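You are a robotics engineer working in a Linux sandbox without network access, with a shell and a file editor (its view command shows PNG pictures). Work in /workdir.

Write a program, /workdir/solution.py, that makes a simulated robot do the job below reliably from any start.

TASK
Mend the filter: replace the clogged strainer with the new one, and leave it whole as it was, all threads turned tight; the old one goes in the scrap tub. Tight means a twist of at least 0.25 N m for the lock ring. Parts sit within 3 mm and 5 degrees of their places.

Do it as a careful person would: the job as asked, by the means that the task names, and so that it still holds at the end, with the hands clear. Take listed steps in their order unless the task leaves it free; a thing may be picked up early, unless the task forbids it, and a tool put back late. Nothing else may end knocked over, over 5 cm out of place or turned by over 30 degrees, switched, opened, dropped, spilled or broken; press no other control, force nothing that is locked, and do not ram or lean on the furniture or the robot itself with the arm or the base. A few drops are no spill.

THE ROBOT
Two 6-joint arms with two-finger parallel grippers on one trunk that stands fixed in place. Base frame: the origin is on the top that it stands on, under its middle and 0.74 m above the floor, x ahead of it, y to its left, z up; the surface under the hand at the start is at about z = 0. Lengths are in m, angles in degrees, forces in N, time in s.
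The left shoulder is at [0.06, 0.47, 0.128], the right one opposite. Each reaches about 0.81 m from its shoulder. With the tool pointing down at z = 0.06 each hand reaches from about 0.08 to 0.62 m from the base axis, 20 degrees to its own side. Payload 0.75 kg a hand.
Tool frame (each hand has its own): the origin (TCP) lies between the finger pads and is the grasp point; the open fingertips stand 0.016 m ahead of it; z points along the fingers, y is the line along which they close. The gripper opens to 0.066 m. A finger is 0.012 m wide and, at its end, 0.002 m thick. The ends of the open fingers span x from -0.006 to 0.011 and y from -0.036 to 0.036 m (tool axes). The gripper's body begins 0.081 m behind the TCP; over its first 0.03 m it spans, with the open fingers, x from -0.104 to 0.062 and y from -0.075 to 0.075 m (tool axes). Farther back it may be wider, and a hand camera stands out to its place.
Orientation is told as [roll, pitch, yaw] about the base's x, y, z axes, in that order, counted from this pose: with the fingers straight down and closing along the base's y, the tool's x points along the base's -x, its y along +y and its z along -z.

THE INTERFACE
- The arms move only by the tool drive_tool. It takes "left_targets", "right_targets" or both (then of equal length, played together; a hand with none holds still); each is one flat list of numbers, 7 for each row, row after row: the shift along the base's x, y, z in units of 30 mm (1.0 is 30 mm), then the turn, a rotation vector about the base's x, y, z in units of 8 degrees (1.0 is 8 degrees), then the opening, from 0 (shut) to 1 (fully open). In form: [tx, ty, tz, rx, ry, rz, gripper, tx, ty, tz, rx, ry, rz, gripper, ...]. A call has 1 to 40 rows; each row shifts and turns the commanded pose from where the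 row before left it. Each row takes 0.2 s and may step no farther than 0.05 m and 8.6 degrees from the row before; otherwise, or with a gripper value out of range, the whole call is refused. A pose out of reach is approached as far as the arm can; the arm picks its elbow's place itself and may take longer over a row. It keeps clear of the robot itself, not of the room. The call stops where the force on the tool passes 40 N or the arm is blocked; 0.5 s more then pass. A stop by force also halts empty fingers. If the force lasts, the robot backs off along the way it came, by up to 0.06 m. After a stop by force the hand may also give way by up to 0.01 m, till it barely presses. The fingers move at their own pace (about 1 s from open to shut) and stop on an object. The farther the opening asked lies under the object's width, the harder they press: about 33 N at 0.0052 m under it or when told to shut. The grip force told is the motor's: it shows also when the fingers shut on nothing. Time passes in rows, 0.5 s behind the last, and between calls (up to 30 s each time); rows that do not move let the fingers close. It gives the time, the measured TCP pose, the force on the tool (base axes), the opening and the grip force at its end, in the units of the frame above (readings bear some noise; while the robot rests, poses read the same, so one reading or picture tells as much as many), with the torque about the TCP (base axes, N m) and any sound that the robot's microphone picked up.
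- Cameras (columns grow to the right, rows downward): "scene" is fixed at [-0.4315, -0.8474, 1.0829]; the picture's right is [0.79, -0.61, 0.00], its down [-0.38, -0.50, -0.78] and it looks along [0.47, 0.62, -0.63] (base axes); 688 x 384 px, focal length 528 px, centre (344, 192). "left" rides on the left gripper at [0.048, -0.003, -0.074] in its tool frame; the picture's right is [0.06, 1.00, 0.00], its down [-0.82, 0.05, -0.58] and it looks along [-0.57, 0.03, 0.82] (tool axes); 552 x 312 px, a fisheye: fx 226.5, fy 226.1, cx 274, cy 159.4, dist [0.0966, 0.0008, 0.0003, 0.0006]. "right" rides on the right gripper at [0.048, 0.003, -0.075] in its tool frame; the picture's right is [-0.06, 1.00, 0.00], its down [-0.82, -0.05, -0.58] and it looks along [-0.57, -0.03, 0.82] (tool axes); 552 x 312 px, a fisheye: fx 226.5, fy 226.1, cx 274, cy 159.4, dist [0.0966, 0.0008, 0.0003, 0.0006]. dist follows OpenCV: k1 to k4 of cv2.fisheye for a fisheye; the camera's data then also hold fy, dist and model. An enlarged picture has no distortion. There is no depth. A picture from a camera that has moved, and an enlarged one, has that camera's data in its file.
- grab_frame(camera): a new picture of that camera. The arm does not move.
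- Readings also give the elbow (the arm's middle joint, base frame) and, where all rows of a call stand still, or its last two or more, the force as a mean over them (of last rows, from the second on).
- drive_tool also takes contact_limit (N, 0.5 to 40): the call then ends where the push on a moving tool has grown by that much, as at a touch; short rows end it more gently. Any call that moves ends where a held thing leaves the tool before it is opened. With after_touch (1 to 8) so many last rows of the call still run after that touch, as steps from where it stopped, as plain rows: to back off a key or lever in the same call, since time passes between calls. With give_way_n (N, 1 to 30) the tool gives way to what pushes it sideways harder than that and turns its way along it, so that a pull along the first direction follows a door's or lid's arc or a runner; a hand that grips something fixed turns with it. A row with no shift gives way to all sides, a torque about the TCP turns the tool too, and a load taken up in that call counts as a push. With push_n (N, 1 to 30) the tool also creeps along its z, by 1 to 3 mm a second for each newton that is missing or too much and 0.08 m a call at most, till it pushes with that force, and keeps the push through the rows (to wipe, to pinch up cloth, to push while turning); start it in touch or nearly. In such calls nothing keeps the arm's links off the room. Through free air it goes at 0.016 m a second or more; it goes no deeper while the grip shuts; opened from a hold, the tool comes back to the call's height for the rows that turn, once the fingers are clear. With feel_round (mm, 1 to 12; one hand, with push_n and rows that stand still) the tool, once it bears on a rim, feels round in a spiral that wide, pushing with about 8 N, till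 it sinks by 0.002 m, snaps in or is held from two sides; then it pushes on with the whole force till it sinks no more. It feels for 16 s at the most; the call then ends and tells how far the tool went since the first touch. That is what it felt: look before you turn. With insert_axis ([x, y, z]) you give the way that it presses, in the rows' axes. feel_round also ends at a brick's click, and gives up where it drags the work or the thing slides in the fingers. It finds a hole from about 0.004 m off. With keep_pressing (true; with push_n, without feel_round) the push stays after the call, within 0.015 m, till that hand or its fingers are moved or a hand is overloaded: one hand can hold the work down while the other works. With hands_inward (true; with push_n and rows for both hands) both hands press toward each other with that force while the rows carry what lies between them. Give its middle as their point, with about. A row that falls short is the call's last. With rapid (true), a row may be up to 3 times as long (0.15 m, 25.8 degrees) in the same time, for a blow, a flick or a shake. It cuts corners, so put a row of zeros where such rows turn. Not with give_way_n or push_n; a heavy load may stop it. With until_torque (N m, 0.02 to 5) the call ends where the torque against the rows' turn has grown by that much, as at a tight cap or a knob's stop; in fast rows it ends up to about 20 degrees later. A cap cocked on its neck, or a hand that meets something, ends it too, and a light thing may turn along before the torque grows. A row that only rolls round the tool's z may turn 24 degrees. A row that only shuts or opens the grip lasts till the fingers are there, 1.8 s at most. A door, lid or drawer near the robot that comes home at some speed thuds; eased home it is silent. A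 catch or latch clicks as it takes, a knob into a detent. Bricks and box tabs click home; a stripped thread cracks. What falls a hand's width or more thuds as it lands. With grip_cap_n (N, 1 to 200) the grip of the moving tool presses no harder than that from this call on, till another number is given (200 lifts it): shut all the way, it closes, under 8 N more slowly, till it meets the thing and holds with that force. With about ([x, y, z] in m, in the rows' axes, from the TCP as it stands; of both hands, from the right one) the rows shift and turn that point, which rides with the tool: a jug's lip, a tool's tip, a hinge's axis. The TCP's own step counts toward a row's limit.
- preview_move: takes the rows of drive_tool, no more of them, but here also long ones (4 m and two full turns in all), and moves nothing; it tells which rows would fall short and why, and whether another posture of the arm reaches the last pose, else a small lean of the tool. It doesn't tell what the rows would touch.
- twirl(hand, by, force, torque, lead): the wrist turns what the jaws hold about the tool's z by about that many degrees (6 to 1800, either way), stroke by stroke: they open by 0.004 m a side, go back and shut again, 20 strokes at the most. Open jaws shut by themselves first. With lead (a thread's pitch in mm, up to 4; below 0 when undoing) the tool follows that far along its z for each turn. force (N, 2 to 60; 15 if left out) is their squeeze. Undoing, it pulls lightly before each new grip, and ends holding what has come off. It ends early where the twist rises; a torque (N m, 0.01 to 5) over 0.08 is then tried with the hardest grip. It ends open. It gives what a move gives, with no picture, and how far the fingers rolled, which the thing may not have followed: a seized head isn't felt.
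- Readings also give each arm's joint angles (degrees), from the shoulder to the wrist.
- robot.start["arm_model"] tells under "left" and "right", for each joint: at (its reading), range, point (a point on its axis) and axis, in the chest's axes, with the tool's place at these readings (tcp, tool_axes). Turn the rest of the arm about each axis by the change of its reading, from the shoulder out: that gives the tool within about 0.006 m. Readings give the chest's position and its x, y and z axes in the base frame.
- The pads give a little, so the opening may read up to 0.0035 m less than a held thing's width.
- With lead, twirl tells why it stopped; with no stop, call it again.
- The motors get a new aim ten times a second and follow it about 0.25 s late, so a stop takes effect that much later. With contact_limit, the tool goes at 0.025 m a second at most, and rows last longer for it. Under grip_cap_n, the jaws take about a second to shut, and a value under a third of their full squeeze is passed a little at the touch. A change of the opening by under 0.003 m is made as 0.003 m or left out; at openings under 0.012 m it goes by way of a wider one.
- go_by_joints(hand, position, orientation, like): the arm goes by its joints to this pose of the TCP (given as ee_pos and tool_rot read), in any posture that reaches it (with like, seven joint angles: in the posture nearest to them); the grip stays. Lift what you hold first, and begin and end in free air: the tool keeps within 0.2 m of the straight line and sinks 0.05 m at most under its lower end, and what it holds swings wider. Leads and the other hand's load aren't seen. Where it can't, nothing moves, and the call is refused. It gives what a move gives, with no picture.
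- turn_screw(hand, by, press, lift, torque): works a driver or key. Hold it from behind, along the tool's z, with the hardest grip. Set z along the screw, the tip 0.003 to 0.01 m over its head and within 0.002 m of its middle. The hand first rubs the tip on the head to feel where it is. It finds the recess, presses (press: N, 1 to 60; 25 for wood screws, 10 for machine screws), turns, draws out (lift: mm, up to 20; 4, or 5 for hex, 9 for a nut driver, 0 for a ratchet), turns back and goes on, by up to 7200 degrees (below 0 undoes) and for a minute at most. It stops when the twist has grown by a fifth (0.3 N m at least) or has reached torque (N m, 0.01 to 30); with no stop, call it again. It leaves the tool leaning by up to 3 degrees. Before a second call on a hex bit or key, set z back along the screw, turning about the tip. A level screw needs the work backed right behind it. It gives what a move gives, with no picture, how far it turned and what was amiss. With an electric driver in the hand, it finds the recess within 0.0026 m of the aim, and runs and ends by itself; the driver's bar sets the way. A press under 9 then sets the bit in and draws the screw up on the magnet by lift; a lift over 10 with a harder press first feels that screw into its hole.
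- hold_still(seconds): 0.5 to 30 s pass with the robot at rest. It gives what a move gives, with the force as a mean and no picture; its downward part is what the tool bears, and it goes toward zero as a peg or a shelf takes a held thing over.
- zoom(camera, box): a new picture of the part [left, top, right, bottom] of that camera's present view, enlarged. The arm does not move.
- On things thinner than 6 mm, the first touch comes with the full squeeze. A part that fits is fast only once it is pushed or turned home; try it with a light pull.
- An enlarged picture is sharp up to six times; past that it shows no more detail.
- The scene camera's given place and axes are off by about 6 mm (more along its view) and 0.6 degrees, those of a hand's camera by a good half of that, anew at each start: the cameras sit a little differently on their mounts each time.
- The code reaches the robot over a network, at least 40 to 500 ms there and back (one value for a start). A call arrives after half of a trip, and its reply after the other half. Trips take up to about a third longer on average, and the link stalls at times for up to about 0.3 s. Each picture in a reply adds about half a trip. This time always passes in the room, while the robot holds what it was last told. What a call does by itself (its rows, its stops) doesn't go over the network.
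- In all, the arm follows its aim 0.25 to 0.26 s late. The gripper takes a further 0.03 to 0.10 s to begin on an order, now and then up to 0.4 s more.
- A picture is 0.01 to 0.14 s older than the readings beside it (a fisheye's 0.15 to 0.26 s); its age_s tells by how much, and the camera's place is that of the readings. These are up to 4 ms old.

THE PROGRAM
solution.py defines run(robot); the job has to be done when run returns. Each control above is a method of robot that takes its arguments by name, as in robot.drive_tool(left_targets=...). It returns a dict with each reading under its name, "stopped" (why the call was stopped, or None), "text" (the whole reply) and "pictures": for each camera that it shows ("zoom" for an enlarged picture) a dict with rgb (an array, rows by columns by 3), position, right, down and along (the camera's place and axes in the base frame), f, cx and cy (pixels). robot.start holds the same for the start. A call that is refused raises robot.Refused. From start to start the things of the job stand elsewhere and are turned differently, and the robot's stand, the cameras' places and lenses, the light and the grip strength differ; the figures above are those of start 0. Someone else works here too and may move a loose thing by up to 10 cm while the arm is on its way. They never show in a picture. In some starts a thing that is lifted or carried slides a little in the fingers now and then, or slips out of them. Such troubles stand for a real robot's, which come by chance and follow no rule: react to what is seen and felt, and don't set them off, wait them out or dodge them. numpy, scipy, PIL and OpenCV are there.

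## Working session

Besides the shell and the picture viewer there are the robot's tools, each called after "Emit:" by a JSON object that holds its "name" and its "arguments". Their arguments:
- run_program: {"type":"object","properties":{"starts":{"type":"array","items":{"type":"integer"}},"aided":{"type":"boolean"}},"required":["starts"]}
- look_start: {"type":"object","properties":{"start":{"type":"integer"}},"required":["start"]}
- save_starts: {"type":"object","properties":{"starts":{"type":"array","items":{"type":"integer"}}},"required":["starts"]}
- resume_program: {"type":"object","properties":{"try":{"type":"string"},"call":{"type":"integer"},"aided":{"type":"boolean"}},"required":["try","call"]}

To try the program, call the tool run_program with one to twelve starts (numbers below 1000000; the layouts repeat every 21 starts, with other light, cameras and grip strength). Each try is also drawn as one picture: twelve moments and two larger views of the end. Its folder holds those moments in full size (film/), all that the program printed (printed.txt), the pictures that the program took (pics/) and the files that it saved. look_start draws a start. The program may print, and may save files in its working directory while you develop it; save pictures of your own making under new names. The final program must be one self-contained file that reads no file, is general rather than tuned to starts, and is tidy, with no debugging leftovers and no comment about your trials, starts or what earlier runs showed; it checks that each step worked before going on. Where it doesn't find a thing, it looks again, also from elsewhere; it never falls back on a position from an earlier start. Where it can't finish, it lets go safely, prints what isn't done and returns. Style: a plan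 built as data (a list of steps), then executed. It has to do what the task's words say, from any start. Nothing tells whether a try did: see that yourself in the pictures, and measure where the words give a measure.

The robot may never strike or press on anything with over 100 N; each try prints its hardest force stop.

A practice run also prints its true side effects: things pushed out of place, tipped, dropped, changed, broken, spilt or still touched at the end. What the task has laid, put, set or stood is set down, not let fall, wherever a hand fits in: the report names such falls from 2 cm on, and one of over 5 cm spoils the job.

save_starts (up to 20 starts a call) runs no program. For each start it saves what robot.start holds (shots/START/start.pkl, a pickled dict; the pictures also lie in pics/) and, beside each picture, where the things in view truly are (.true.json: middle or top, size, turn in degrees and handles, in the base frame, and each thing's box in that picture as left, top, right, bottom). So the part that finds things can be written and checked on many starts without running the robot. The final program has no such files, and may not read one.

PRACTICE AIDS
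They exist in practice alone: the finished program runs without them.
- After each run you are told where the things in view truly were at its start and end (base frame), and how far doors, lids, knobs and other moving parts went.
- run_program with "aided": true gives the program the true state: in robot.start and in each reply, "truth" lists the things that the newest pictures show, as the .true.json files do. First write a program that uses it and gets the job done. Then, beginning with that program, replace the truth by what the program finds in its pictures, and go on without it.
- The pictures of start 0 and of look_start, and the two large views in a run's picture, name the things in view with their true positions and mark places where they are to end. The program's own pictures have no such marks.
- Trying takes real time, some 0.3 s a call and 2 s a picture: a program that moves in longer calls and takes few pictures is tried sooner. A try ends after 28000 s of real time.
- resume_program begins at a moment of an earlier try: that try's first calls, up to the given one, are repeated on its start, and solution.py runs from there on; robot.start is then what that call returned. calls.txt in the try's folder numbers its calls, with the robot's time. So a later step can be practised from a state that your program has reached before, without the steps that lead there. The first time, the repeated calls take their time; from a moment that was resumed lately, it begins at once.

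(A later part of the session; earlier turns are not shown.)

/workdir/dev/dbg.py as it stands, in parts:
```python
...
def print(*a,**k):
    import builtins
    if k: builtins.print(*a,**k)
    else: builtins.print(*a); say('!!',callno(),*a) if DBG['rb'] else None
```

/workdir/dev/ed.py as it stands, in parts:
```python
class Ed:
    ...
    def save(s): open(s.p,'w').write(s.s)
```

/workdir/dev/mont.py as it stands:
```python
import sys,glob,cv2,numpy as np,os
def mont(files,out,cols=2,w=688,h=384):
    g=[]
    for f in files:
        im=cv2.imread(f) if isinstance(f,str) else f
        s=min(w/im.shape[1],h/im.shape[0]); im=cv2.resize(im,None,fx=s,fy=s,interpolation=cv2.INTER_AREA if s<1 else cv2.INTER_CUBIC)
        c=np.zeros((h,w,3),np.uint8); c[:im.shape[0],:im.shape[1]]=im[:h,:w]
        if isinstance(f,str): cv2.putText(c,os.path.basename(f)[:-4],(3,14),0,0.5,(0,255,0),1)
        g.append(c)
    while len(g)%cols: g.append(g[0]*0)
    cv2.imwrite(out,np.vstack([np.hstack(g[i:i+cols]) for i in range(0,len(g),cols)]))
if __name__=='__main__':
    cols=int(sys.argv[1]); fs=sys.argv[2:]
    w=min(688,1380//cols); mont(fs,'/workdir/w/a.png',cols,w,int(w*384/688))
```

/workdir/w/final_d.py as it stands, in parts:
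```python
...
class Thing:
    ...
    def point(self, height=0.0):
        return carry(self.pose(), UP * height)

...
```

Emit:
{"name": "run_program", "arguments": {"starts": [61,62,67,68,71,72,77,84,120,127]}}

```text
start 61: the program ran to its end; ended at 845 s after 495 calls; force stops 0; side effects: none; picture: runs/062_start61/film.png
truly, at the start (base frame, m): filter canister middle [0.199, 0.066, 0.058], turned -80.0 degrees; strainer middle [0.122, -0.245, 0.069], turned -60.0 degrees; filter lid middle [0.199, 0.066, 0.136], turned -80.0 degrees; lock ring middle [0.199, 0.066, 0.112], turned -80.0 degrees; red magnet middle [0.199, 0.066, 0.111], turned -80.0 degrees; scrap tub top [0.168, 0.271, 0.004], turned -84.0 degrees; leaflet middle [0.46, 0.421, 0.133], turned -98.0 degrees; scrap tub middle [0.168, 0.271, 0.025], turned -84.0 degrees; plug middle [0.592, -0.66, 0.134], turned -90.0 degrees; service board middle [0.205, -0.23, 0.027], turned -99.0 degrees
truly, at the end (base frame, m): filter canister middle [0.194, 0.067, 0.058], turned -74.0 degrees; strainer middle [0.194, 0.067, 0.072], turned -29.0 degrees; filter lid middle [0.194, 0.067, 0.136], turned -76.0 degrees; lock ring middle [0.194, 0.067, 0.112], turned -35.0 degrees; red magnet middle [0.194, 0.067, 0.111], turned -76.0 degrees; clogged strainer middle [0.163, 0.288, 0.023], turned 6.0 degrees; scrap tub top [0.168, 0.271, 0.004], turned -84.0 degrees; scrap tub middle [0.168, 0.271, 0.025], turned -84.0 degrees; service board middle [0.205, -0.23, 0.027], turned -99.0 degrees; leaflet middle [0.46, 0.421, 0.133], turned -98.0 degrees
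The lock ring is drawn tight with 0.47 N m.
The filter is mended.

start 62: the program ran to its end; ended at 882 s after 548 calls; force stops 0; side effects: none; picture: runs/062_start62/film.png
truly, at the start (base frame, m): filter canister middle [0.194, 0.081, 0.058], turned -77.0 degrees; strainer middle [0.069, -0.13, 0.018], turned -121.0 degrees; filter lid middle [0.194, 0.081, 0.136], turned -77.0 degrees; lock ring middle [0.194, 0.081, 0.112], turned -77.0 degrees; red magnet middle [0.194, 0.081, 0.111], turned -77.0 degrees; scrap tub top [0.162, 0.28, 0.004], turned -95.0 degrees; leaflet middle [0.394, 0.375, 0.133], turned -98.0 degrees; plug middle [0.592, -0.66, 0.134], turned -90.0 degrees; scrap tub middle [0.162, 0.28, 0.025], turned -95.0 degrees; service board middle [0.205, -0.241, 0.027], turned -121.0 degrees
truly, at the end (base frame, m): filter canister middle [0.194, 0.083, 0.058], turned -75.0 degrees; strainer middle [0.194, 0.083, 0.072], turned -90.0 degrees; magnet sheath middle [0.194, 0.083, 0.095], turned -81.0 degrees; filter lid middle [0.195, 0.083, 0.136], turned -74.0 degrees; lock ring middle [0.194, 0.083, 0.112], turned -53.0 degrees; red magnet middle [0.195, 0.083, 0.111], turned -74.0 degrees; clogged strainer middle [0.162, 0.297, 0.023], turned -5.0 degrees; scrap tub top [0.162, 0.28, 0.004], turned -95.0 degrees; leaflet middle [0.394, 0.375, 0.133], turned -98.0 degrees; scrap tub middle [0.162, 0.28, 0.025], turned -95.0 degrees; service board middle [0.205, -0.241, 0.027], turned -121.0 degrees
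Trying to lay the clogged strainer in the tub: the left arm was stopped: stopped in row 5 (left hand): the held thing left the tool; the commanded pose is now the measured one
The lock ring is drawn tight with 0.47 N m.
The filter is mended.

start 67: the program ran to its end; ended at 864 s after 503 calls; force stops 0; side effects: none; picture: runs/062_start67/film.png
truly, at the start (base frame, m): filter canister middle [0.222, 0.054, 0.058], turned -91.0 degrees; strainer middle [0.176, -0.25, 0.069], turned -149.0 degrees; filter lid middle [0.222, 0.054, 0.136], turned -91.0 degrees; lock ring middle [0.222, 0.054, 0.112], turned -91.0 degrees; red magnet middle [0.222, 0.054, 0.111], turned -91.0 degrees; scrap tub top [0.217, 0.269, 0.004], turned -105.0 degrees; leaflet middle [0.469, 0.374, 0.133], turned -97.0 degrees; scrap tub middle [0.217, 0.269, 0.025], turned -105.0 degrees; service board middle [0.238, -0.234, 0.027], turned -96.0 degrees; plug middle [0.642, -0.66, 0.134], turned -90.0 degrees
truly, at the end (base frame, m): filter canister middle [0.225, 0.06, 0.058], turned -91.0 degrees; strainer middle [0.225, 0.061, 0.072], turned -120.0 degrees; filter lid middle [0.225, 0.06, 0.136], turned -96.0 degrees; lock ring middle [0.225, 0.06, 0.112], turned -76.0 degrees; red magnet middle [0.225, 0.06, 0.111], turned -96.0 degrees; clogged strainer middle [0.228, 0.273, 0.022], turned 164.0 degrees; scrap tub top [0.217, 0.269, 0.004], turned -105.0 degrees; scrap tub middle [0.217, 0.269, 0.025], turned -105.0 degrees; service board middle [0.238, -0.234, 0.027], turned -97.0 degrees; leaflet middle [0.469, 0.374, 0.133], turned -97.0 degrees
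The lock ring is drawn tight with 0.49 N m.
The filter is mended.

start 68: the program ran to its end; ended at 1033 s after 495 calls; force stops 0; side effects: none; picture: runs/062_start68/film.png
truly, at the start (base frame, m): filter canister middle [0.281, 0.09, 0.058], turned -99.0 degrees; strainer middle [0.261, -0.259, 0.069], turned -50.0 degrees; filter lid middle [0.281, 0.09, 0.136], turned -99.0 degrees; lock ring middle [0.281, 0.09, 0.112], turned -99.0 degrees; red magnet middle [0.281, 0.09, 0.111], turned -99.0 degrees; scrap tub top [0.27, 0.314, 0.004], turned -81.0 degrees; scrap tub middle [0.27, 0.314, 0.025], turned -81.0 degrees; leaflet middle [0.516, 0.407, 0.133], turned -75.0 degrees; service board middle [0.292, -0.228, 0.027], turned -81.0 degrees
truly, at the end (base frame, m): filter canister middle [0.282, 0.089, 0.058], turned -93.0 degrees; strainer middle [0.281, 0.089, 0.072], turned -20.0 degrees; filter lid middle [0.282, 0.089, 0.136], turned -86.0 degrees; lock ring middle [0.282, 0.089, 0.112], turned -75.0 degrees; red magnet middle [0.282, 0.089, 0.111], turned -86.0 degrees; clogged strainer middle [0.273, 0.323, 0.023], turned -171.0 degrees; scrap tub top [0.27, 0.314, 0.004], turned -81.0 degrees; scrap tub middle [0.27, 0.314, 0.025], turned -81.0 degrees; service board middle [0.292, -0.228, 0.027], turned -81.0 degrees; leaflet middle [0.516, 0.407, 0.133], turned -75.0 degrees
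The lock ring is drawn tight with 0.46 N m.
The filter is mended.

start 71: the program ran to its end; ended at 1071 s after 686 calls; force stops 0; side effects: none; picture: runs/062_start71/film.png
truly, at the start (base frame, m): filter canister middle [0.28, 0.07, 0.058], turned -95.0 degrees; strainer middle [0.248, -0.226, 0.069], turned 9.0 degrees; filter lid middle [0.28, 0.07, 0.136], turned -95.0 degrees; lock ring middle [0.28, 0.07, 0.112], turned -95.0 degrees; red magnet middle [0.28, 0.07, 0.111], turned -95.0 degrees; scrap tub top [0.27, 0.298, 0.004], turned -108.0 degrees; scrap tub middle [0.27, 0.298, 0.025], turned -108.0 degrees; leaflet middle [0.598, 0.413, 0.133], turned -90.0 degrees; service board middle [0.341, -0.233, 0.027], turned -109.0 degrees
truly, at the end (base frame, m): filter canister middle [0.274, 0.06, 0.058], turned -102.0 degrees; strainer middle [0.274, 0.06, 0.072], turned 15.0 degrees; filter lid middle [0.274, 0.061, 0.136], turned 0.0 degrees; lock ring middle [0.274, 0.06, 0.112], turned -126.0 degrees; red magnet middle [0.274, 0.061, 0.111], turned -8.0 degrees; clogged strainer middle [0.276, 0.304, 0.023], turned 162.0 degrees; scrap tub top [0.27, 0.298, 0.004], turned -108.0 degrees; scrap tub middle [0.27, 0.298, 0.025], turned -108.0 degrees; service board middle [0.341, -0.233, 0.027], turned -109.0 degrees
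Trying to undo the ring and take off the lid with the magnet: the lid does not come out alone
Trying to undo the ring and take off the lid with the magnet: the right arm was stopped: stopped in row 5 (right hand): the held thing left the tool; the commanded pose is now the measured one
The lock ring is drawn tight with 0.46 N m.
The filter is mended.

start 72: the program ran to its end; ended at 960 s after 600 calls; force stops 0; side effects: none; picture: runs/062_start72/film.png
truly, at the start (base frame, m): filter canister middle [0.273, 0.076, 0.058], turned -94.0 degrees; strainer middle [0.307, -0.178, 0.069], turned -13.0 degrees; filter lid middle [0.273, 0.076, 0.136], turned -94.0 degrees; lock ring middle [0.273, 0.076, 0.112], turned -94.0 degrees; red magnet middle [0.273, 0.076, 0.111], turned -94.0 degrees; scrap tub top [0.263, 0.296, 0.004], turned -85.0 degrees; scrap tub middle [0.263, 0.296, 0.025], turned -85.0 degrees; leaflet middle [0.491, 0.416, 0.133], turned -93.0 degrees; service board middle [0.294, -0.219, 0.027], turned -114.0 degrees
truly, at the end (base frame, m): filter canister middle [0.272, 0.072, 0.058], turned -87.0 degrees; strainer middle [0.272, 0.073, 0.072], turned 16.0 degrees; filter lid middle [0.272, 0.073, 0.136], turned 34.0 degrees; lock ring middle [0.272, 0.072, 0.112], turned 69.0 degrees; red magnet middle [0.272, 0.073, 0.111], turned 28.0 degrees; clogged strainer middle [0.259, 0.305, 0.023], turned -175.0 degrees; scrap tub top [0.263, 0.296, 0.004], turned -85.0 degrees; scrap tub middle [0.263, 0.296, 0.025], turned -85.0 degrees; service board middle [0.294, -0.219, 0.027], turned -113.0 degrees; leaflet middle [0.491, 0.416, 0.133], turned -93.0 degrees
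Trying to undo the ring and take off the lid with the magnet: the lid does not come out alone
The lock ring is drawn tight with 0.58 N m.
The filter is mended.

start 77: the program ran to its end; ended at 822 s after 508 calls; force stops 0; side effects: none; picture: runs/062_start77/film.png
truly, at the start (base frame, m): filter canister middle [0.317, 0.078, 0.058], turned -76.0 degrees; strainer middle [0.172, -0.122, 0.069], turned -165.0 degrees; filter lid middle [0.317, 0.078, 0.136], turned -76.0 degrees; lock ring middle [0.317, 0.078, 0.112], turned -76.0 degrees; red magnet middle [0.317, 0.078, 0.111], turned -76.0 degrees; scrap tub top [0.214, 0.304, 0.004], turned -72.0 degrees; service board middle [0.25, -0.2, 0.027], turned -92.0 degrees; scrap tub middle [0.214, 0.304, 0.025], turned -72.0 degrees; leaflet middle [0.479, 0.426, 0.133], turned -108.0 degrees
truly, at the end (base frame, m): filter canister middle [0.311, 0.076, 0.058], turned -74.0 degrees; strainer middle [0.311, 0.076, 0.072], turned 172.0 degrees; filter lid middle [0.311, 0.076, 0.136], turned -71.0 degrees; lock ring middle [0.311, 0.076, 0.112], turned -39.0 degrees; red magnet middle [0.311, 0.076, 0.111], turned -71.0 degrees; clogged strainer middle [0.206, 0.31, 0.023], turned 18.0 degrees; scrap tub top [0.214, 0.304, 0.004], turned -72.0 degrees; scrap tub middle [0.214, 0.304, 0.025], turned -72.0 degrees; service board middle [0.25, -0.2, 0.027], turned -92.0 degrees; leaflet middle [0.479, 0.426, 0.133], turned -108.0 degrees
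The lock ring is drawn tight with 0.48 N m.
The filter is mended.

start 84: the program ran to its end; ended at 1073 s after 560 calls; force stops 0; side effects: none; picture: runs/062_start84/film.png
truly, at the start (base frame, m): filter canister middle [0.129, 0.023, 0.058], turned -78.0 degrees; strainer middle [0.145, -0.233, 0.069], turned -163.0 degrees; filter lid middle [0.129, 0.023, 0.136], turned -78.0 degrees; lock ring middle [0.129, 0.023, 0.112], turned -78.0 degrees; red magnet middle [0.129, 0.023, 0.111], turned -78.0 degrees; scrap tub top [0.116, 0.257, 0.004], turned -95.0 degrees; leaflet middle [0.365, 0.337, 0.133], turned -90.0 degrees; scrap tub middle [0.116, 0.257, 0.025], turned -95.0 degrees; plug middle [0.542, -0.71, 0.134], turned -90.0 degrees; service board middle [0.165, -0.25, 0.027], turned -98.0 degrees
truly, at the end (base frame, m): filter canister middle [0.125, 0.019, 0.058], turned -74.0 degrees; strainer middle [0.125, 0.019, 0.072], turned -164.0 degrees; filter lid middle [0.126, 0.019, 0.136], turned -75.0 degrees; lock ring middle [0.125, 0.019, 0.112], turned -106.0 degrees; red magnet middle [0.126, 0.019, 0.111], turned -75.0 degrees; clogged strainer middle [0.113, 0.265, 0.023], turned -5.0 degrees; scrap tub top [0.116, 0.257, 0.004], turned -95.0 degrees; leaflet middle [0.365, 0.337, 0.133], turned -90.0 degrees; scrap tub middle [0.116, 0.257, 0.025], turned -95.0 degrees; service board middle [0.165, -0.25, 0.027], turned -98.0 degrees
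Trying to put the sheath back: the right arm was stopped: stopped in row 6 (right hand): the held thing left the tool; the commanded pose is now the measured one
The lock ring is drawn tight with 0.44 N m.
The filter is mended.

start 120: the program ran to its end; ended at 980 s after 533 calls; force stops 0; side effects: none; picture: runs/062_start120/film.png
truly, at the start (base frame, m): filter canister middle [0.27, 0.091, 0.058], turned -91.0 degrees; strainer middle [0.122, -0.258, 0.019], turned 99.0 degrees; filter lid middle [0.27, 0.091, 0.136], turned -91.0 degrees; lock ring middle [0.27, 0.091, 0.112], turned -91.0 degrees; red magnet middle [0.27, 0.091, 0.111], turned -91.0 degrees; scrap tub top [0.274, 0.298, 0.004], turned -96.0 degrees; leaflet middle [0.552, 0.379, 0.133], turned -106.0 degrees; scrap tub middle [0.274, 0.298, 0.025], turned -96.0 degrees; service board middle [0.309, -0.222, 0.027], turned -84.0 degrees
truly, at the end (base frame, m): filter canister middle [0.274, 0.092, 0.058], turned -89.0 degrees; strainer middle [0.275, 0.092, 0.072], turned 39.0 degrees; filter lid middle [0.275, 0.092, 0.136], turned -94.0 degrees; lock ring middle [0.274, 0.092, 0.112], turned -85.0 degrees; red magnet middle [0.275, 0.092, 0.111], turned -94.0 degrees; clogged strainer middle [0.279, 0.318, 0.023], turned 176.0 degrees; scrap tub top [0.274, 0.298, 0.004], turned -96.0 degrees; scrap tub middle [0.274, 0.298, 0.025], turned -96.0 degrees; service board middle [0.309, -0.222, 0.027], turned -84.0 degrees; leaflet middle [0.552, 0.379, 0.133], turned -106.0 degrees
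The lock ring is drawn tight with 0.51 N m.
The filter is mended.

start 127: the program ran to its end; ended at 856 s after 494 calls; force stops 0; side effects: none; picture: runs/062_start127/film.png
truly, at the start (base frame, m): filter canister middle [0.254, 0.066, 0.058], turned -108.0 degrees; strainer middle [0.141, -0.206, 0.018], turned 85.0 degrees; filter lid middle [0.254, 0.066, 0.136], turned -108.0 degrees; lock ring middle [0.254, 0.066, 0.112], turned -108.0 degrees; red magnet middle [0.254, 0.066, 0.111], turned -108.0 degrees; scrap tub top [0.221, 0.273, 0.004], turned -81.0 degrees; leaflet middle [0.514, 0.375, 0.133], turned -103.0 degrees; service board middle [0.315, -0.204, 0.027], turned -96.0 degrees; scrap tub middle [0.221, 0.273, 0.025], turned -81.0 degrees
truly, at the end (base frame, m): filter canister middle [0.251, 0.068, 0.058], turned -109.0 degrees; strainer middle [0.251, 0.068, 0.072], turned -12.0 degrees; filter lid middle [0.251, 0.069, 0.136], turned -112.0 degrees; lock ring middle [0.251, 0.068, 0.112], turned -79.0 degrees; red magnet middle [0.251, 0.069, 0.111], turned -112.0 degrees; clogged strainer middle [0.218, 0.291, 0.022], turned -171.0 degrees; scrap tub top [0.221, 0.273, 0.004], turned -81.0 degrees; scrap tub middle [0.221, 0.273, 0.025], turned -81.0 degrees; service board middle [0.315, -0.204, 0.027], turned -96.0 degrees; leaflet middle [0.514, 0.375, 0.133], turned -103.0 degrees
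The lock ring is drawn tight with 0.47 N m.
The filter is mended.
```

```bash
cd /workdir; cat w/pc.py; python3 - <<'E'
from PIL import Image, ImageDraw
S=[61,62,67,68,71,72,77,84,120,127]
im=Image.open('runs/062_start61/film.png'); print(im.size)
M=Image.new('RGB',(640*3,360*4))
for i,s in enumerate(S):
    t=Image.open(f'runs/062_start{s}/film.png').convert('RGB').crop((0,620,640,980)); ImageDraw.Draw(t).text((5,345),str(s),fill='yellow')
    M.paste(t,(640*(i%3),360*(i//3)))
M.save('w/ends.png')
E
ls runs/062_start84 runs/062_start84/film; grep -n "left the tool" runs/062_start*/calls.txt | cut -c1-220
```

```text
import glob,os,sys
sys.path.insert(0,'/workdir/dev')
from mont import mont
run,lo,hi,cols=sys.argv[1],int(sys.argv[2]),int(sys.argv[3]),int(sys.argv[4])
calls=[l.split() for l in open(f'/workdir/runs/{run}/calls.txt')]
shots=[int(c[0]) for c in calls if c[-1] in('zoom','grab_frame')]
fs=sorted(glob.glob(f'/workdir/runs/{run}/pics/*.png'),key=lambda f:(int(os.path.basename(f).split('_')[0])))[3:]
k=[i for i,c in enumerate(shots) if lo<=c<=hi]; print([(shots[i],os.path.basename(fs[i])[:-4]) for i in k])
w=1500//cols; mont([fs[i] for i in k],'/workdir/w/a.png',cols,w,w)
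(1280, 1000)
runs/062_start84:
calls.txt
film
film.png
pics
printed.txt
solution.py

runs/062_start84/film:
00_0s.png
01_36s.png
02_84s.png
03_121s.png
04_174s.png
05_243s.png
06_389s.png
07_537s.png
08_663s.png
09_778s.png
10_966s.png
11_1073s.png
```

View /workdir/w/ends.png

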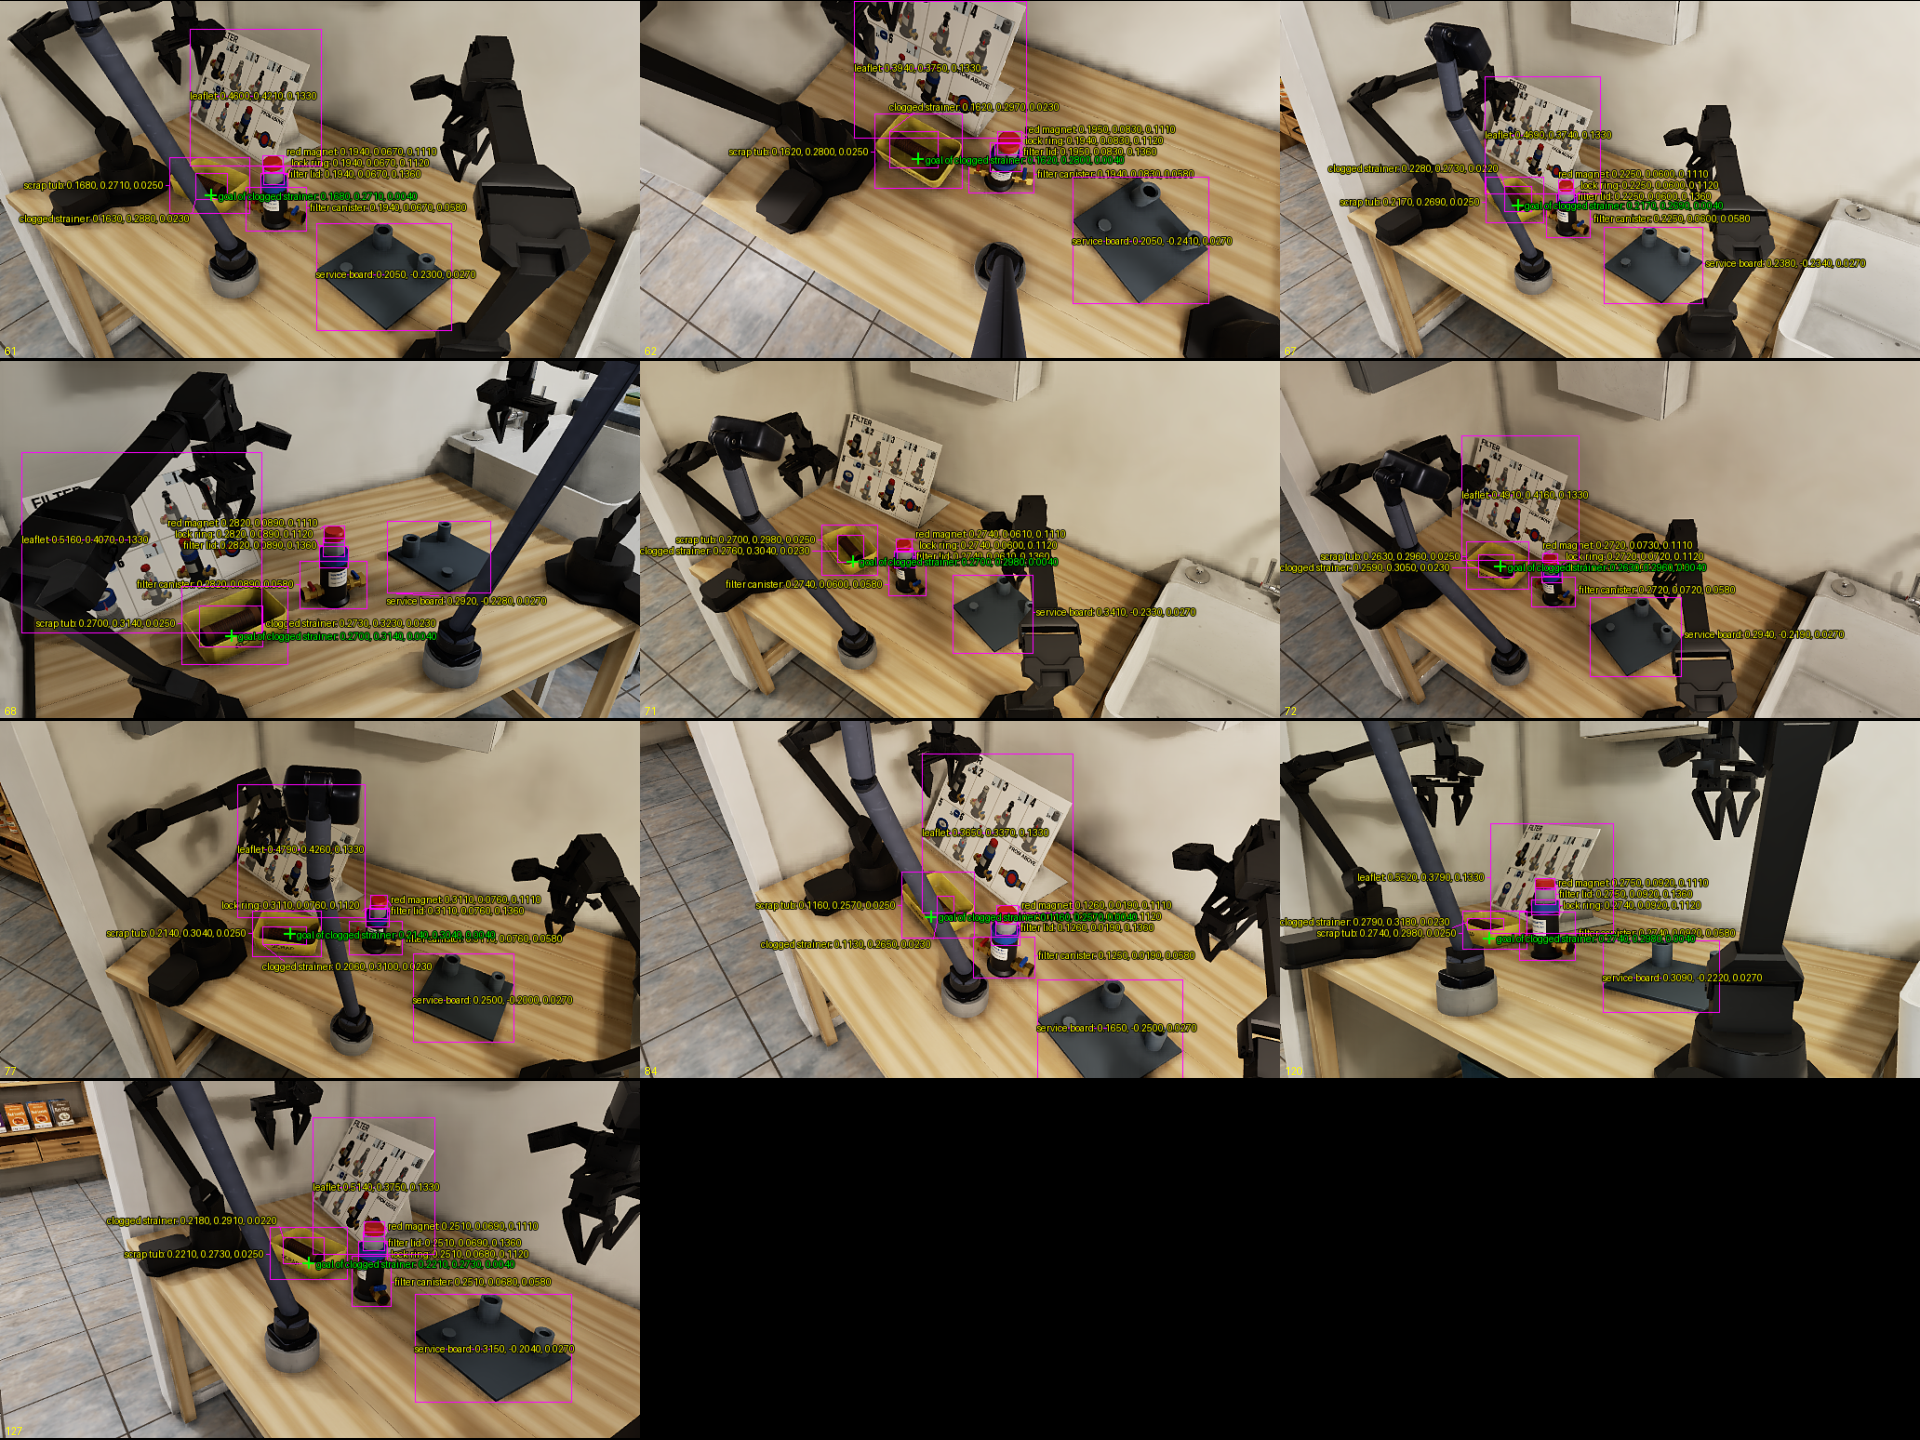

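View /workdir/runs/062_start84/film.png

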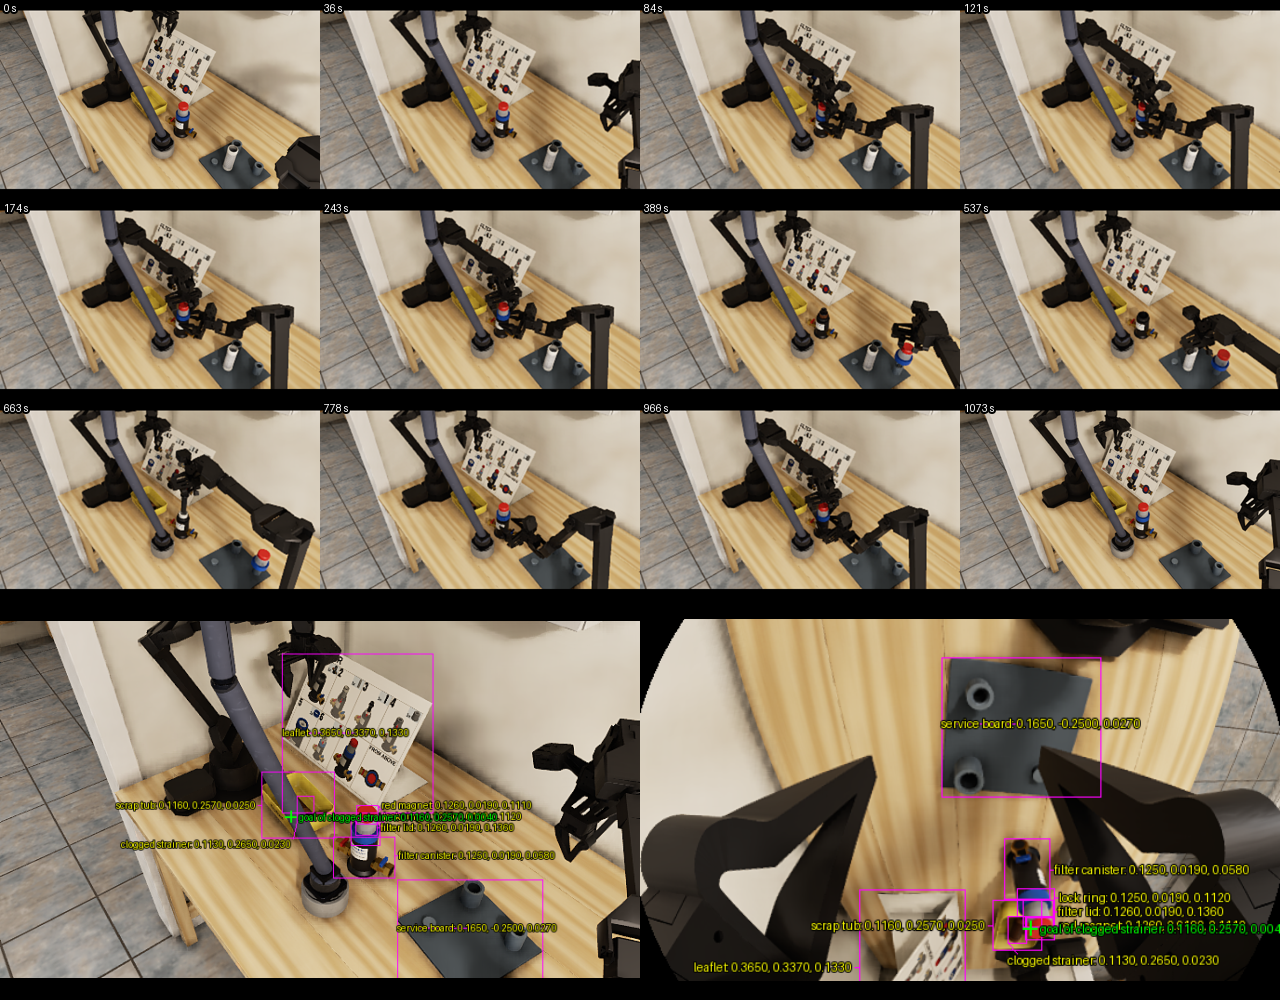

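```bash
cd /workdir; cmp solution.py runs/062_start61/solution.py && echo same; grep -n -i -E "#.*(trial|start [0-9]|run [0-9]|debug|earlier)" solution.py; grep -n "^import\|^from\|print(" solution.py; python3 - <<'E'
import glob,os,json,numpy as np
from PIL import Image, ImageDraw
S=[61,62,67,68,71,72,77,84,120,127]
M=Image.new('RGB',(200*8,200*len(S)))
for r,s in enumerate(S):
    fs=sorted(glob.glob(f'runs/062_start{s}/pics/*.png'),key=lambda f:int(os.path.basename(f).split('_')[0]))
    blue=[]
    for f in fs:
        a=np.asarray(Image.open(f).convert('RGB').resize((96,96))).astype(int)
        blue.append(((a[...,0]>110)&(a[...,0]>2.2*a[...,1])&(a[...,0]>2.2*a[...,2])).mean()>0.015)
    k=max(i for i in range(len(fs)-3) if not any(blue[i:i+3]))+3
    for c,f in enumerate(fs[k-8:k]):
        im=Image.open(f).convert('RGB'); im.thumbnail((200,200)); ImageDraw.Draw(im).text((3,3),f"{s} {os.path.basename(f)[:3]}",fill='yellow'); M.paste(im,(200*c,200*r))
M.save('w/sh.png')
E
```

```text
same
5:from collections import namedtuple
6:from itertools import combinations, product
8:import cv2
9:import numpy as np
10:from scipy.spatial import ConvexHull
11:from scipy.spatial.transform import Rotation
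1707:                    print(f"The lock ring is drawn tight with {max(twists):.2f} N m.")
1804:            print(f"Trying to {step.title}: {trouble}")
1814:            print("Not done:", "; ".join(step.title for step in PLAN[index:]))
1816:    print("The filter is mended.")
```

View /workdir/w/sh.png

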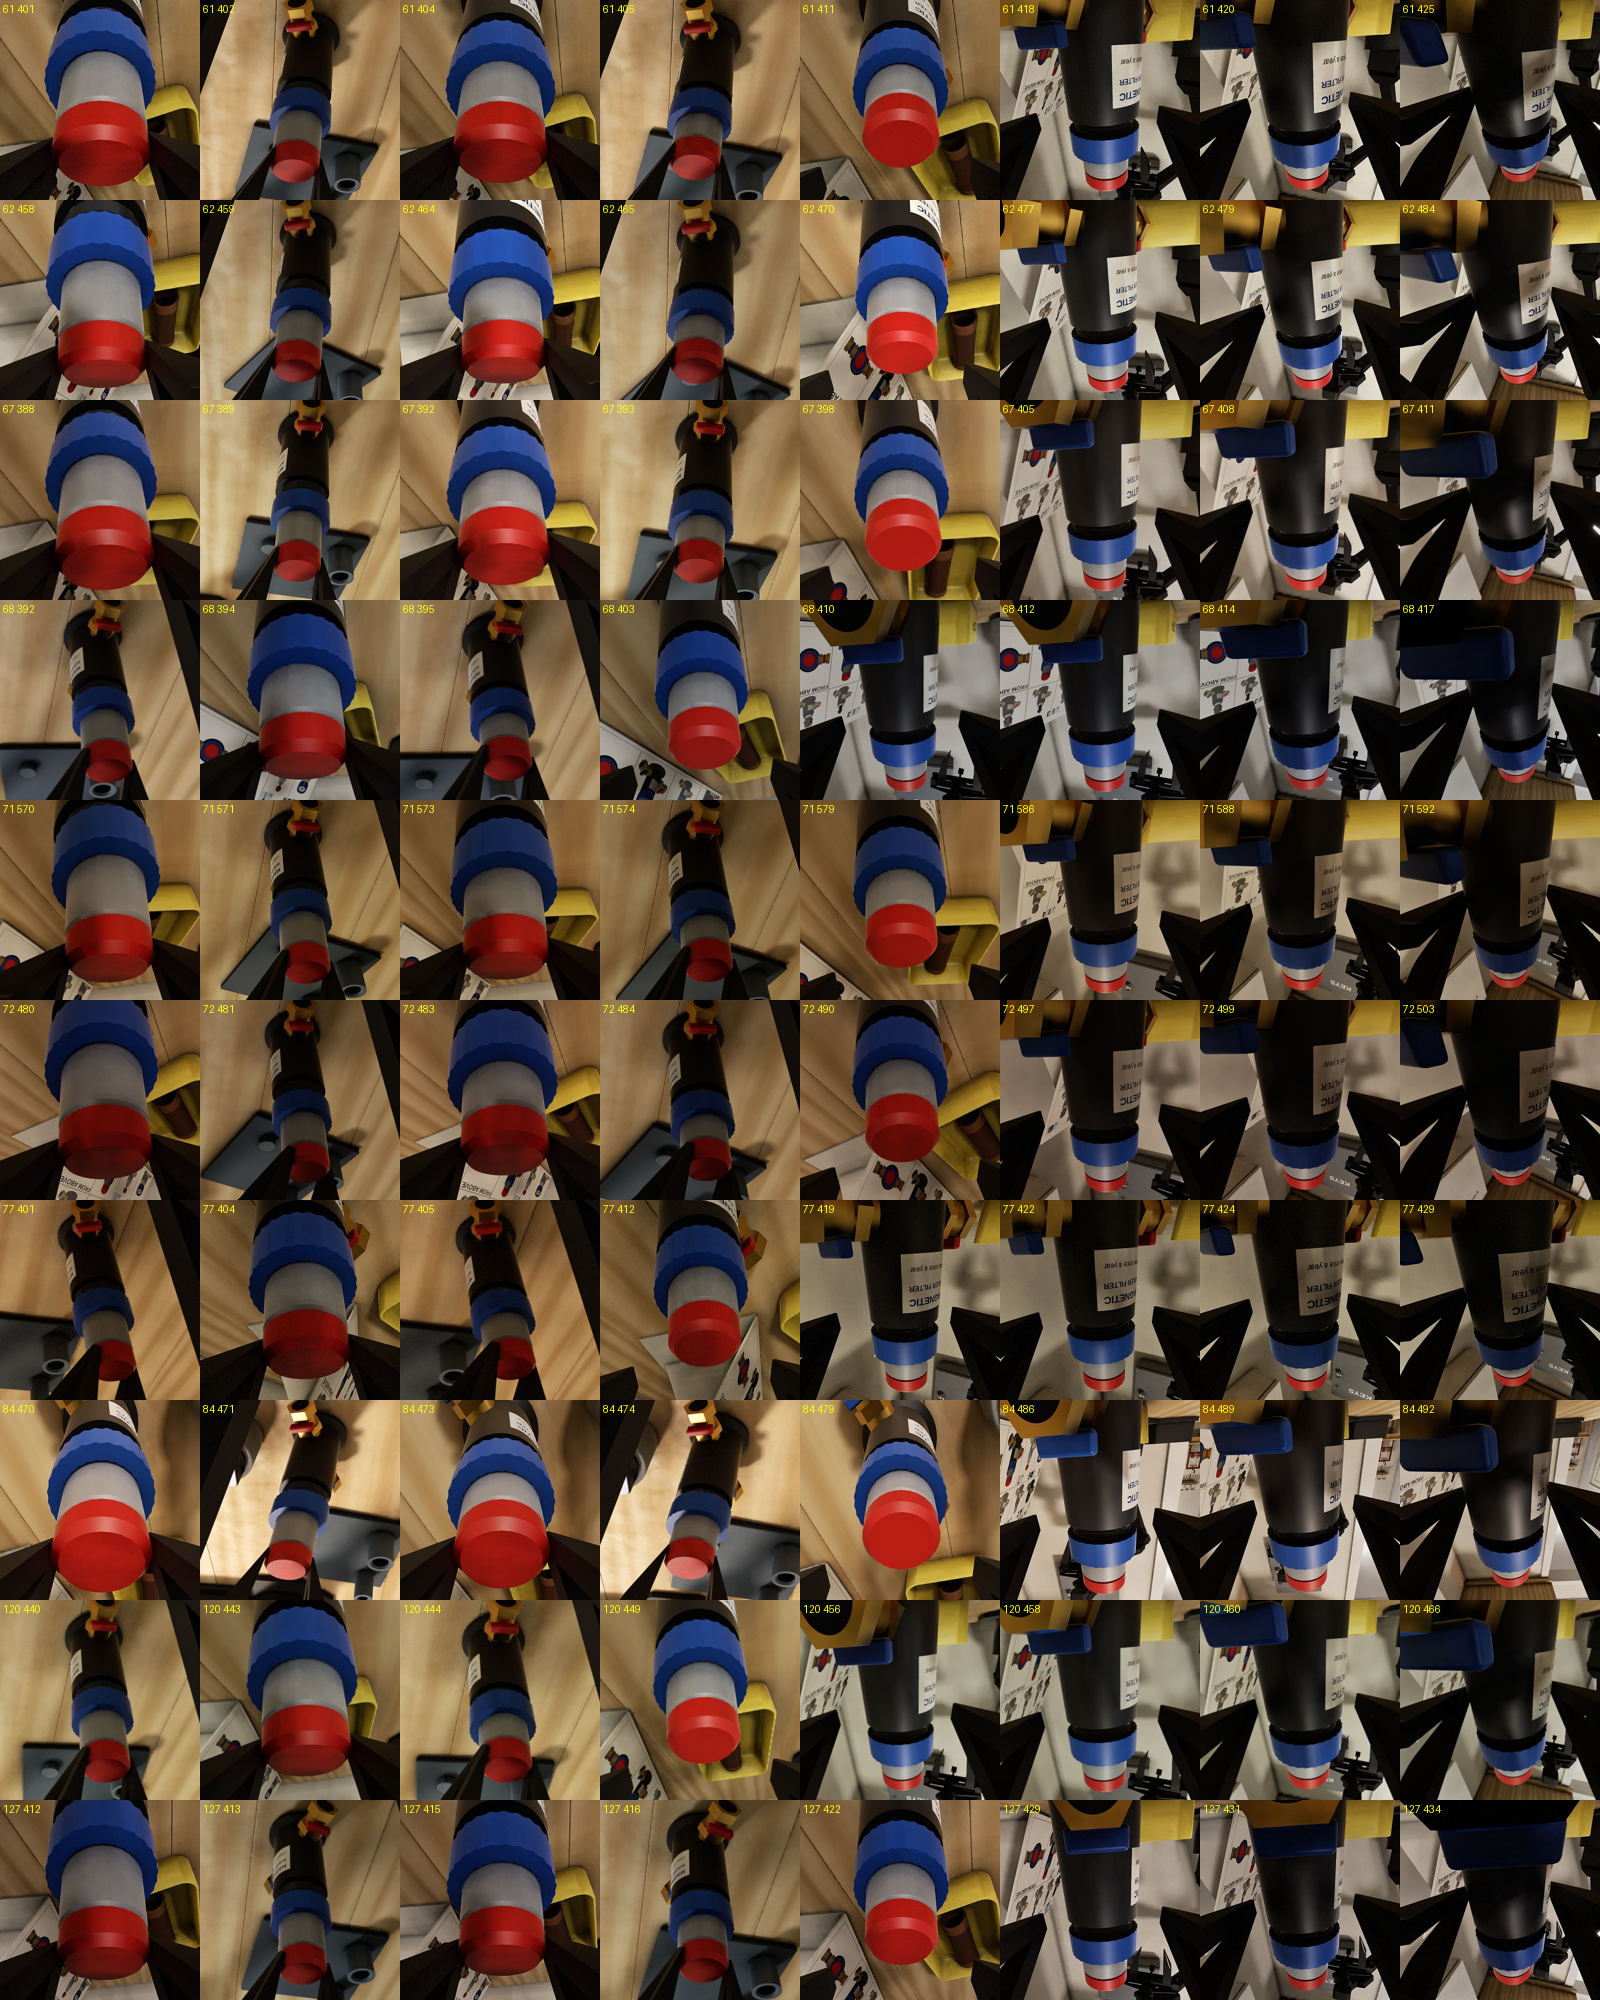

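```bash
cd /workdir; python3 - <<'E'
import glob,os,numpy as np
from PIL import Image, ImageDraw
S={61:411,62:470,67:398,68:403,71:579,72:490,77:412,84:479,120:449,127:422}
M=Image.new('RGB',(180*9,180*len(S)))
for r,(s,n) in enumerate(S.items()):
    fs=sorted(glob.glob(f'runs/062_start{s}/pics/*.png'),key=lambda f:int(os.path.basename(f).split('_')[0]))
    k=[int(os.path.basename(f).split('_')[0]) for f in fs].index(n)
    for c,f in enumerate(fs[k-20:k-11]):
        im=Image.open(f).convert('RGB'); im.thumbnail((180,180)); im=im.point(lambda v:int(255*(v/255)**0.65)); ImageDraw.Draw(im).text((3,3),f"{s} {os.path.basename(f)[:3]}",fill='yellow'); M.paste(im,(180*c,180*r))
M.save('w/sh.png')
E
```

```text
(no output)
```

View /workdir/w/sh.png

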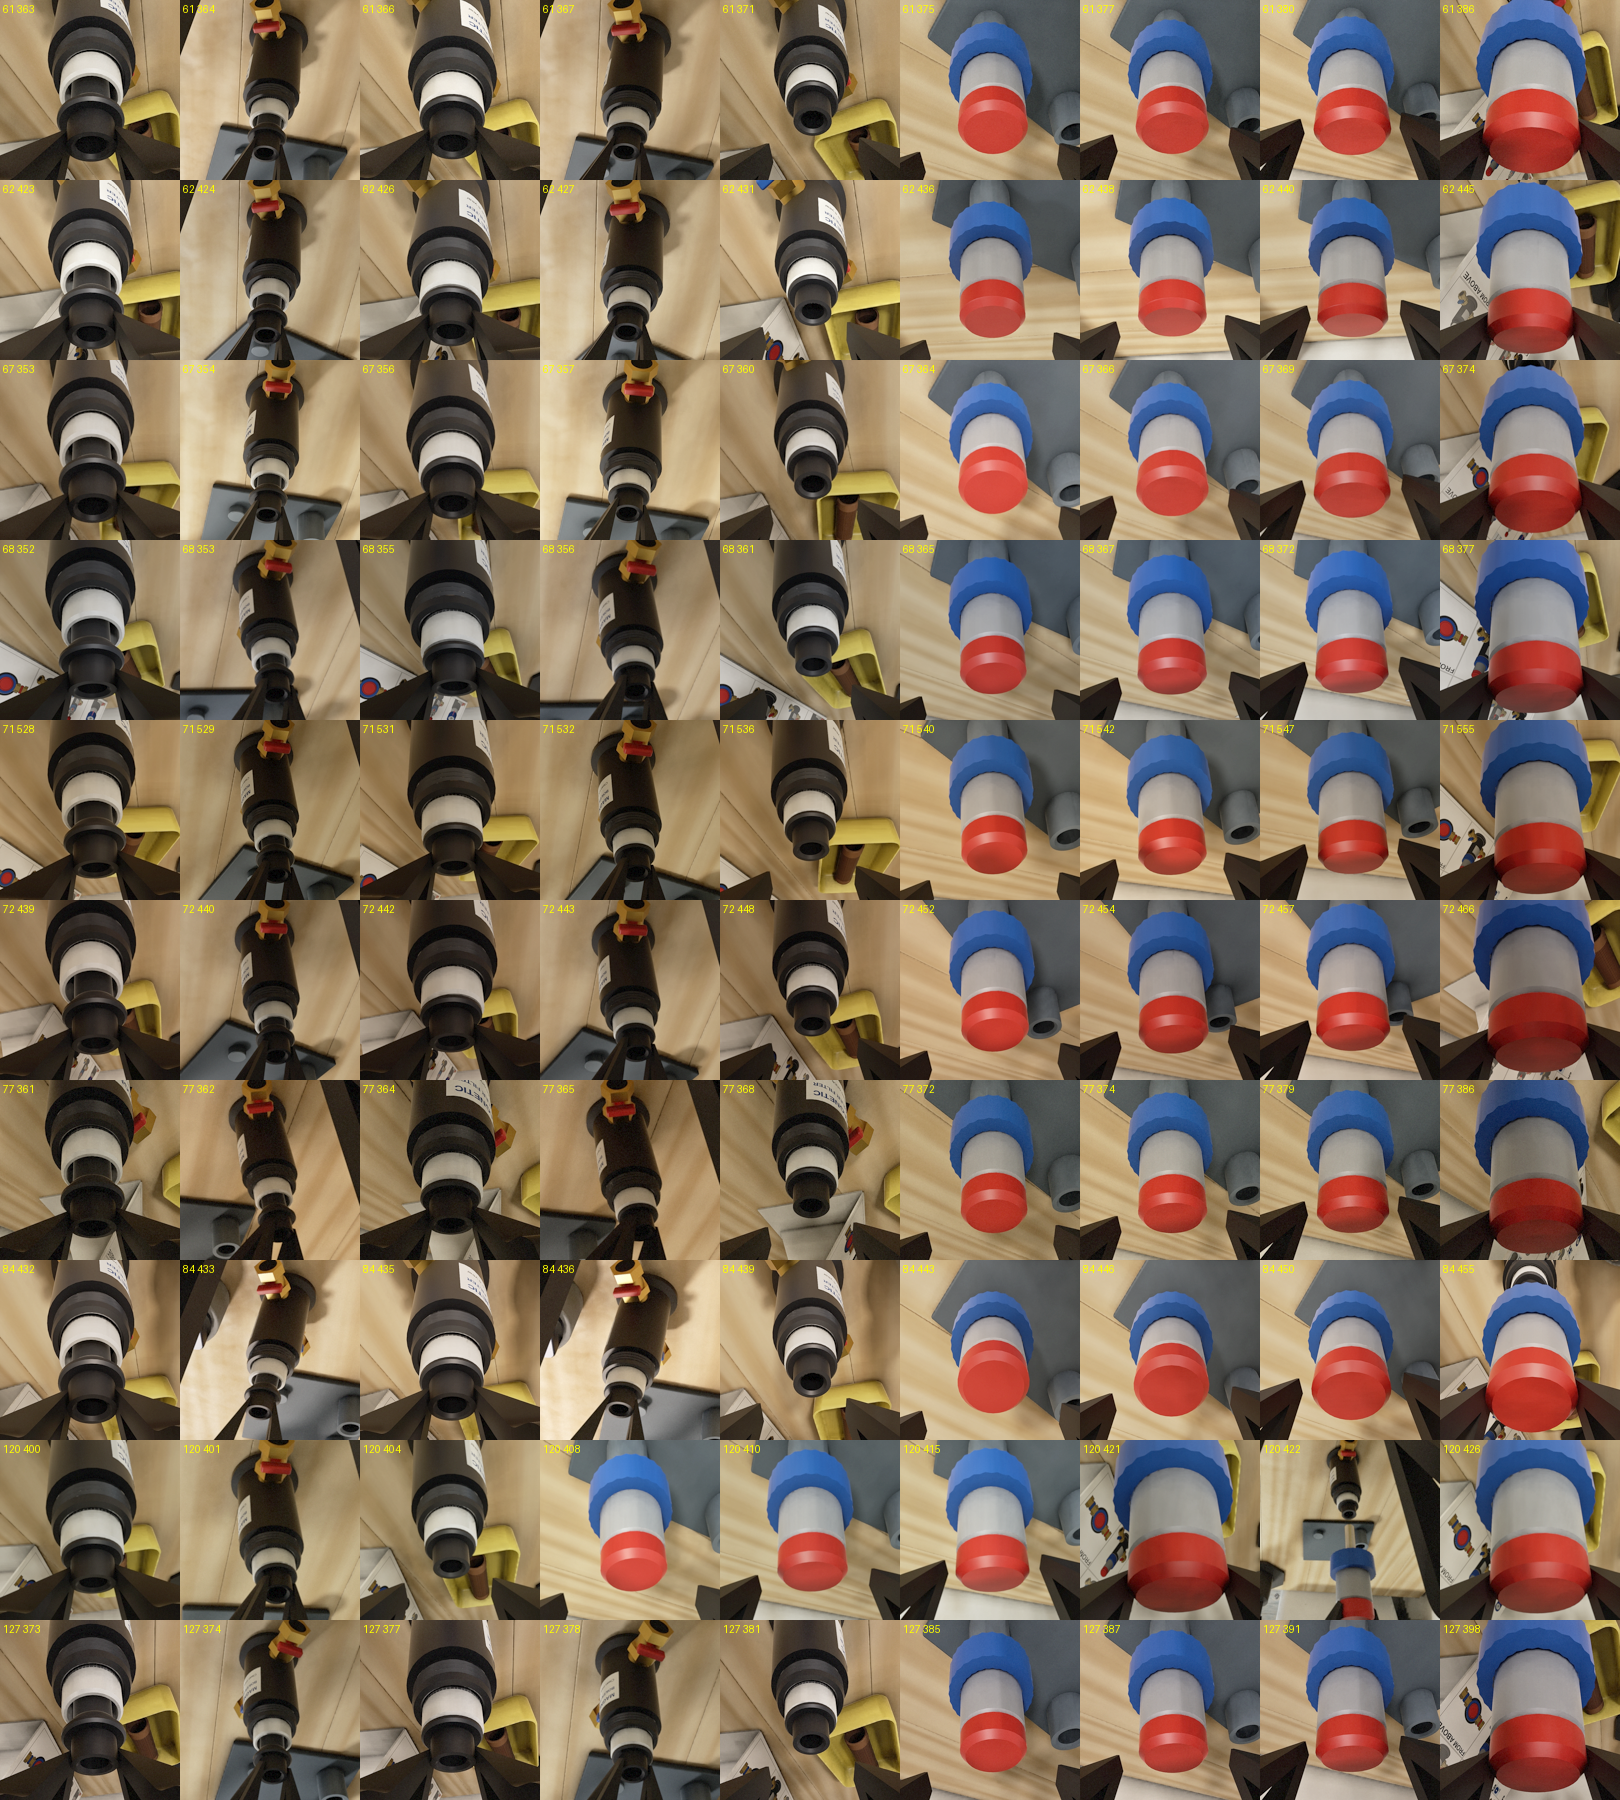

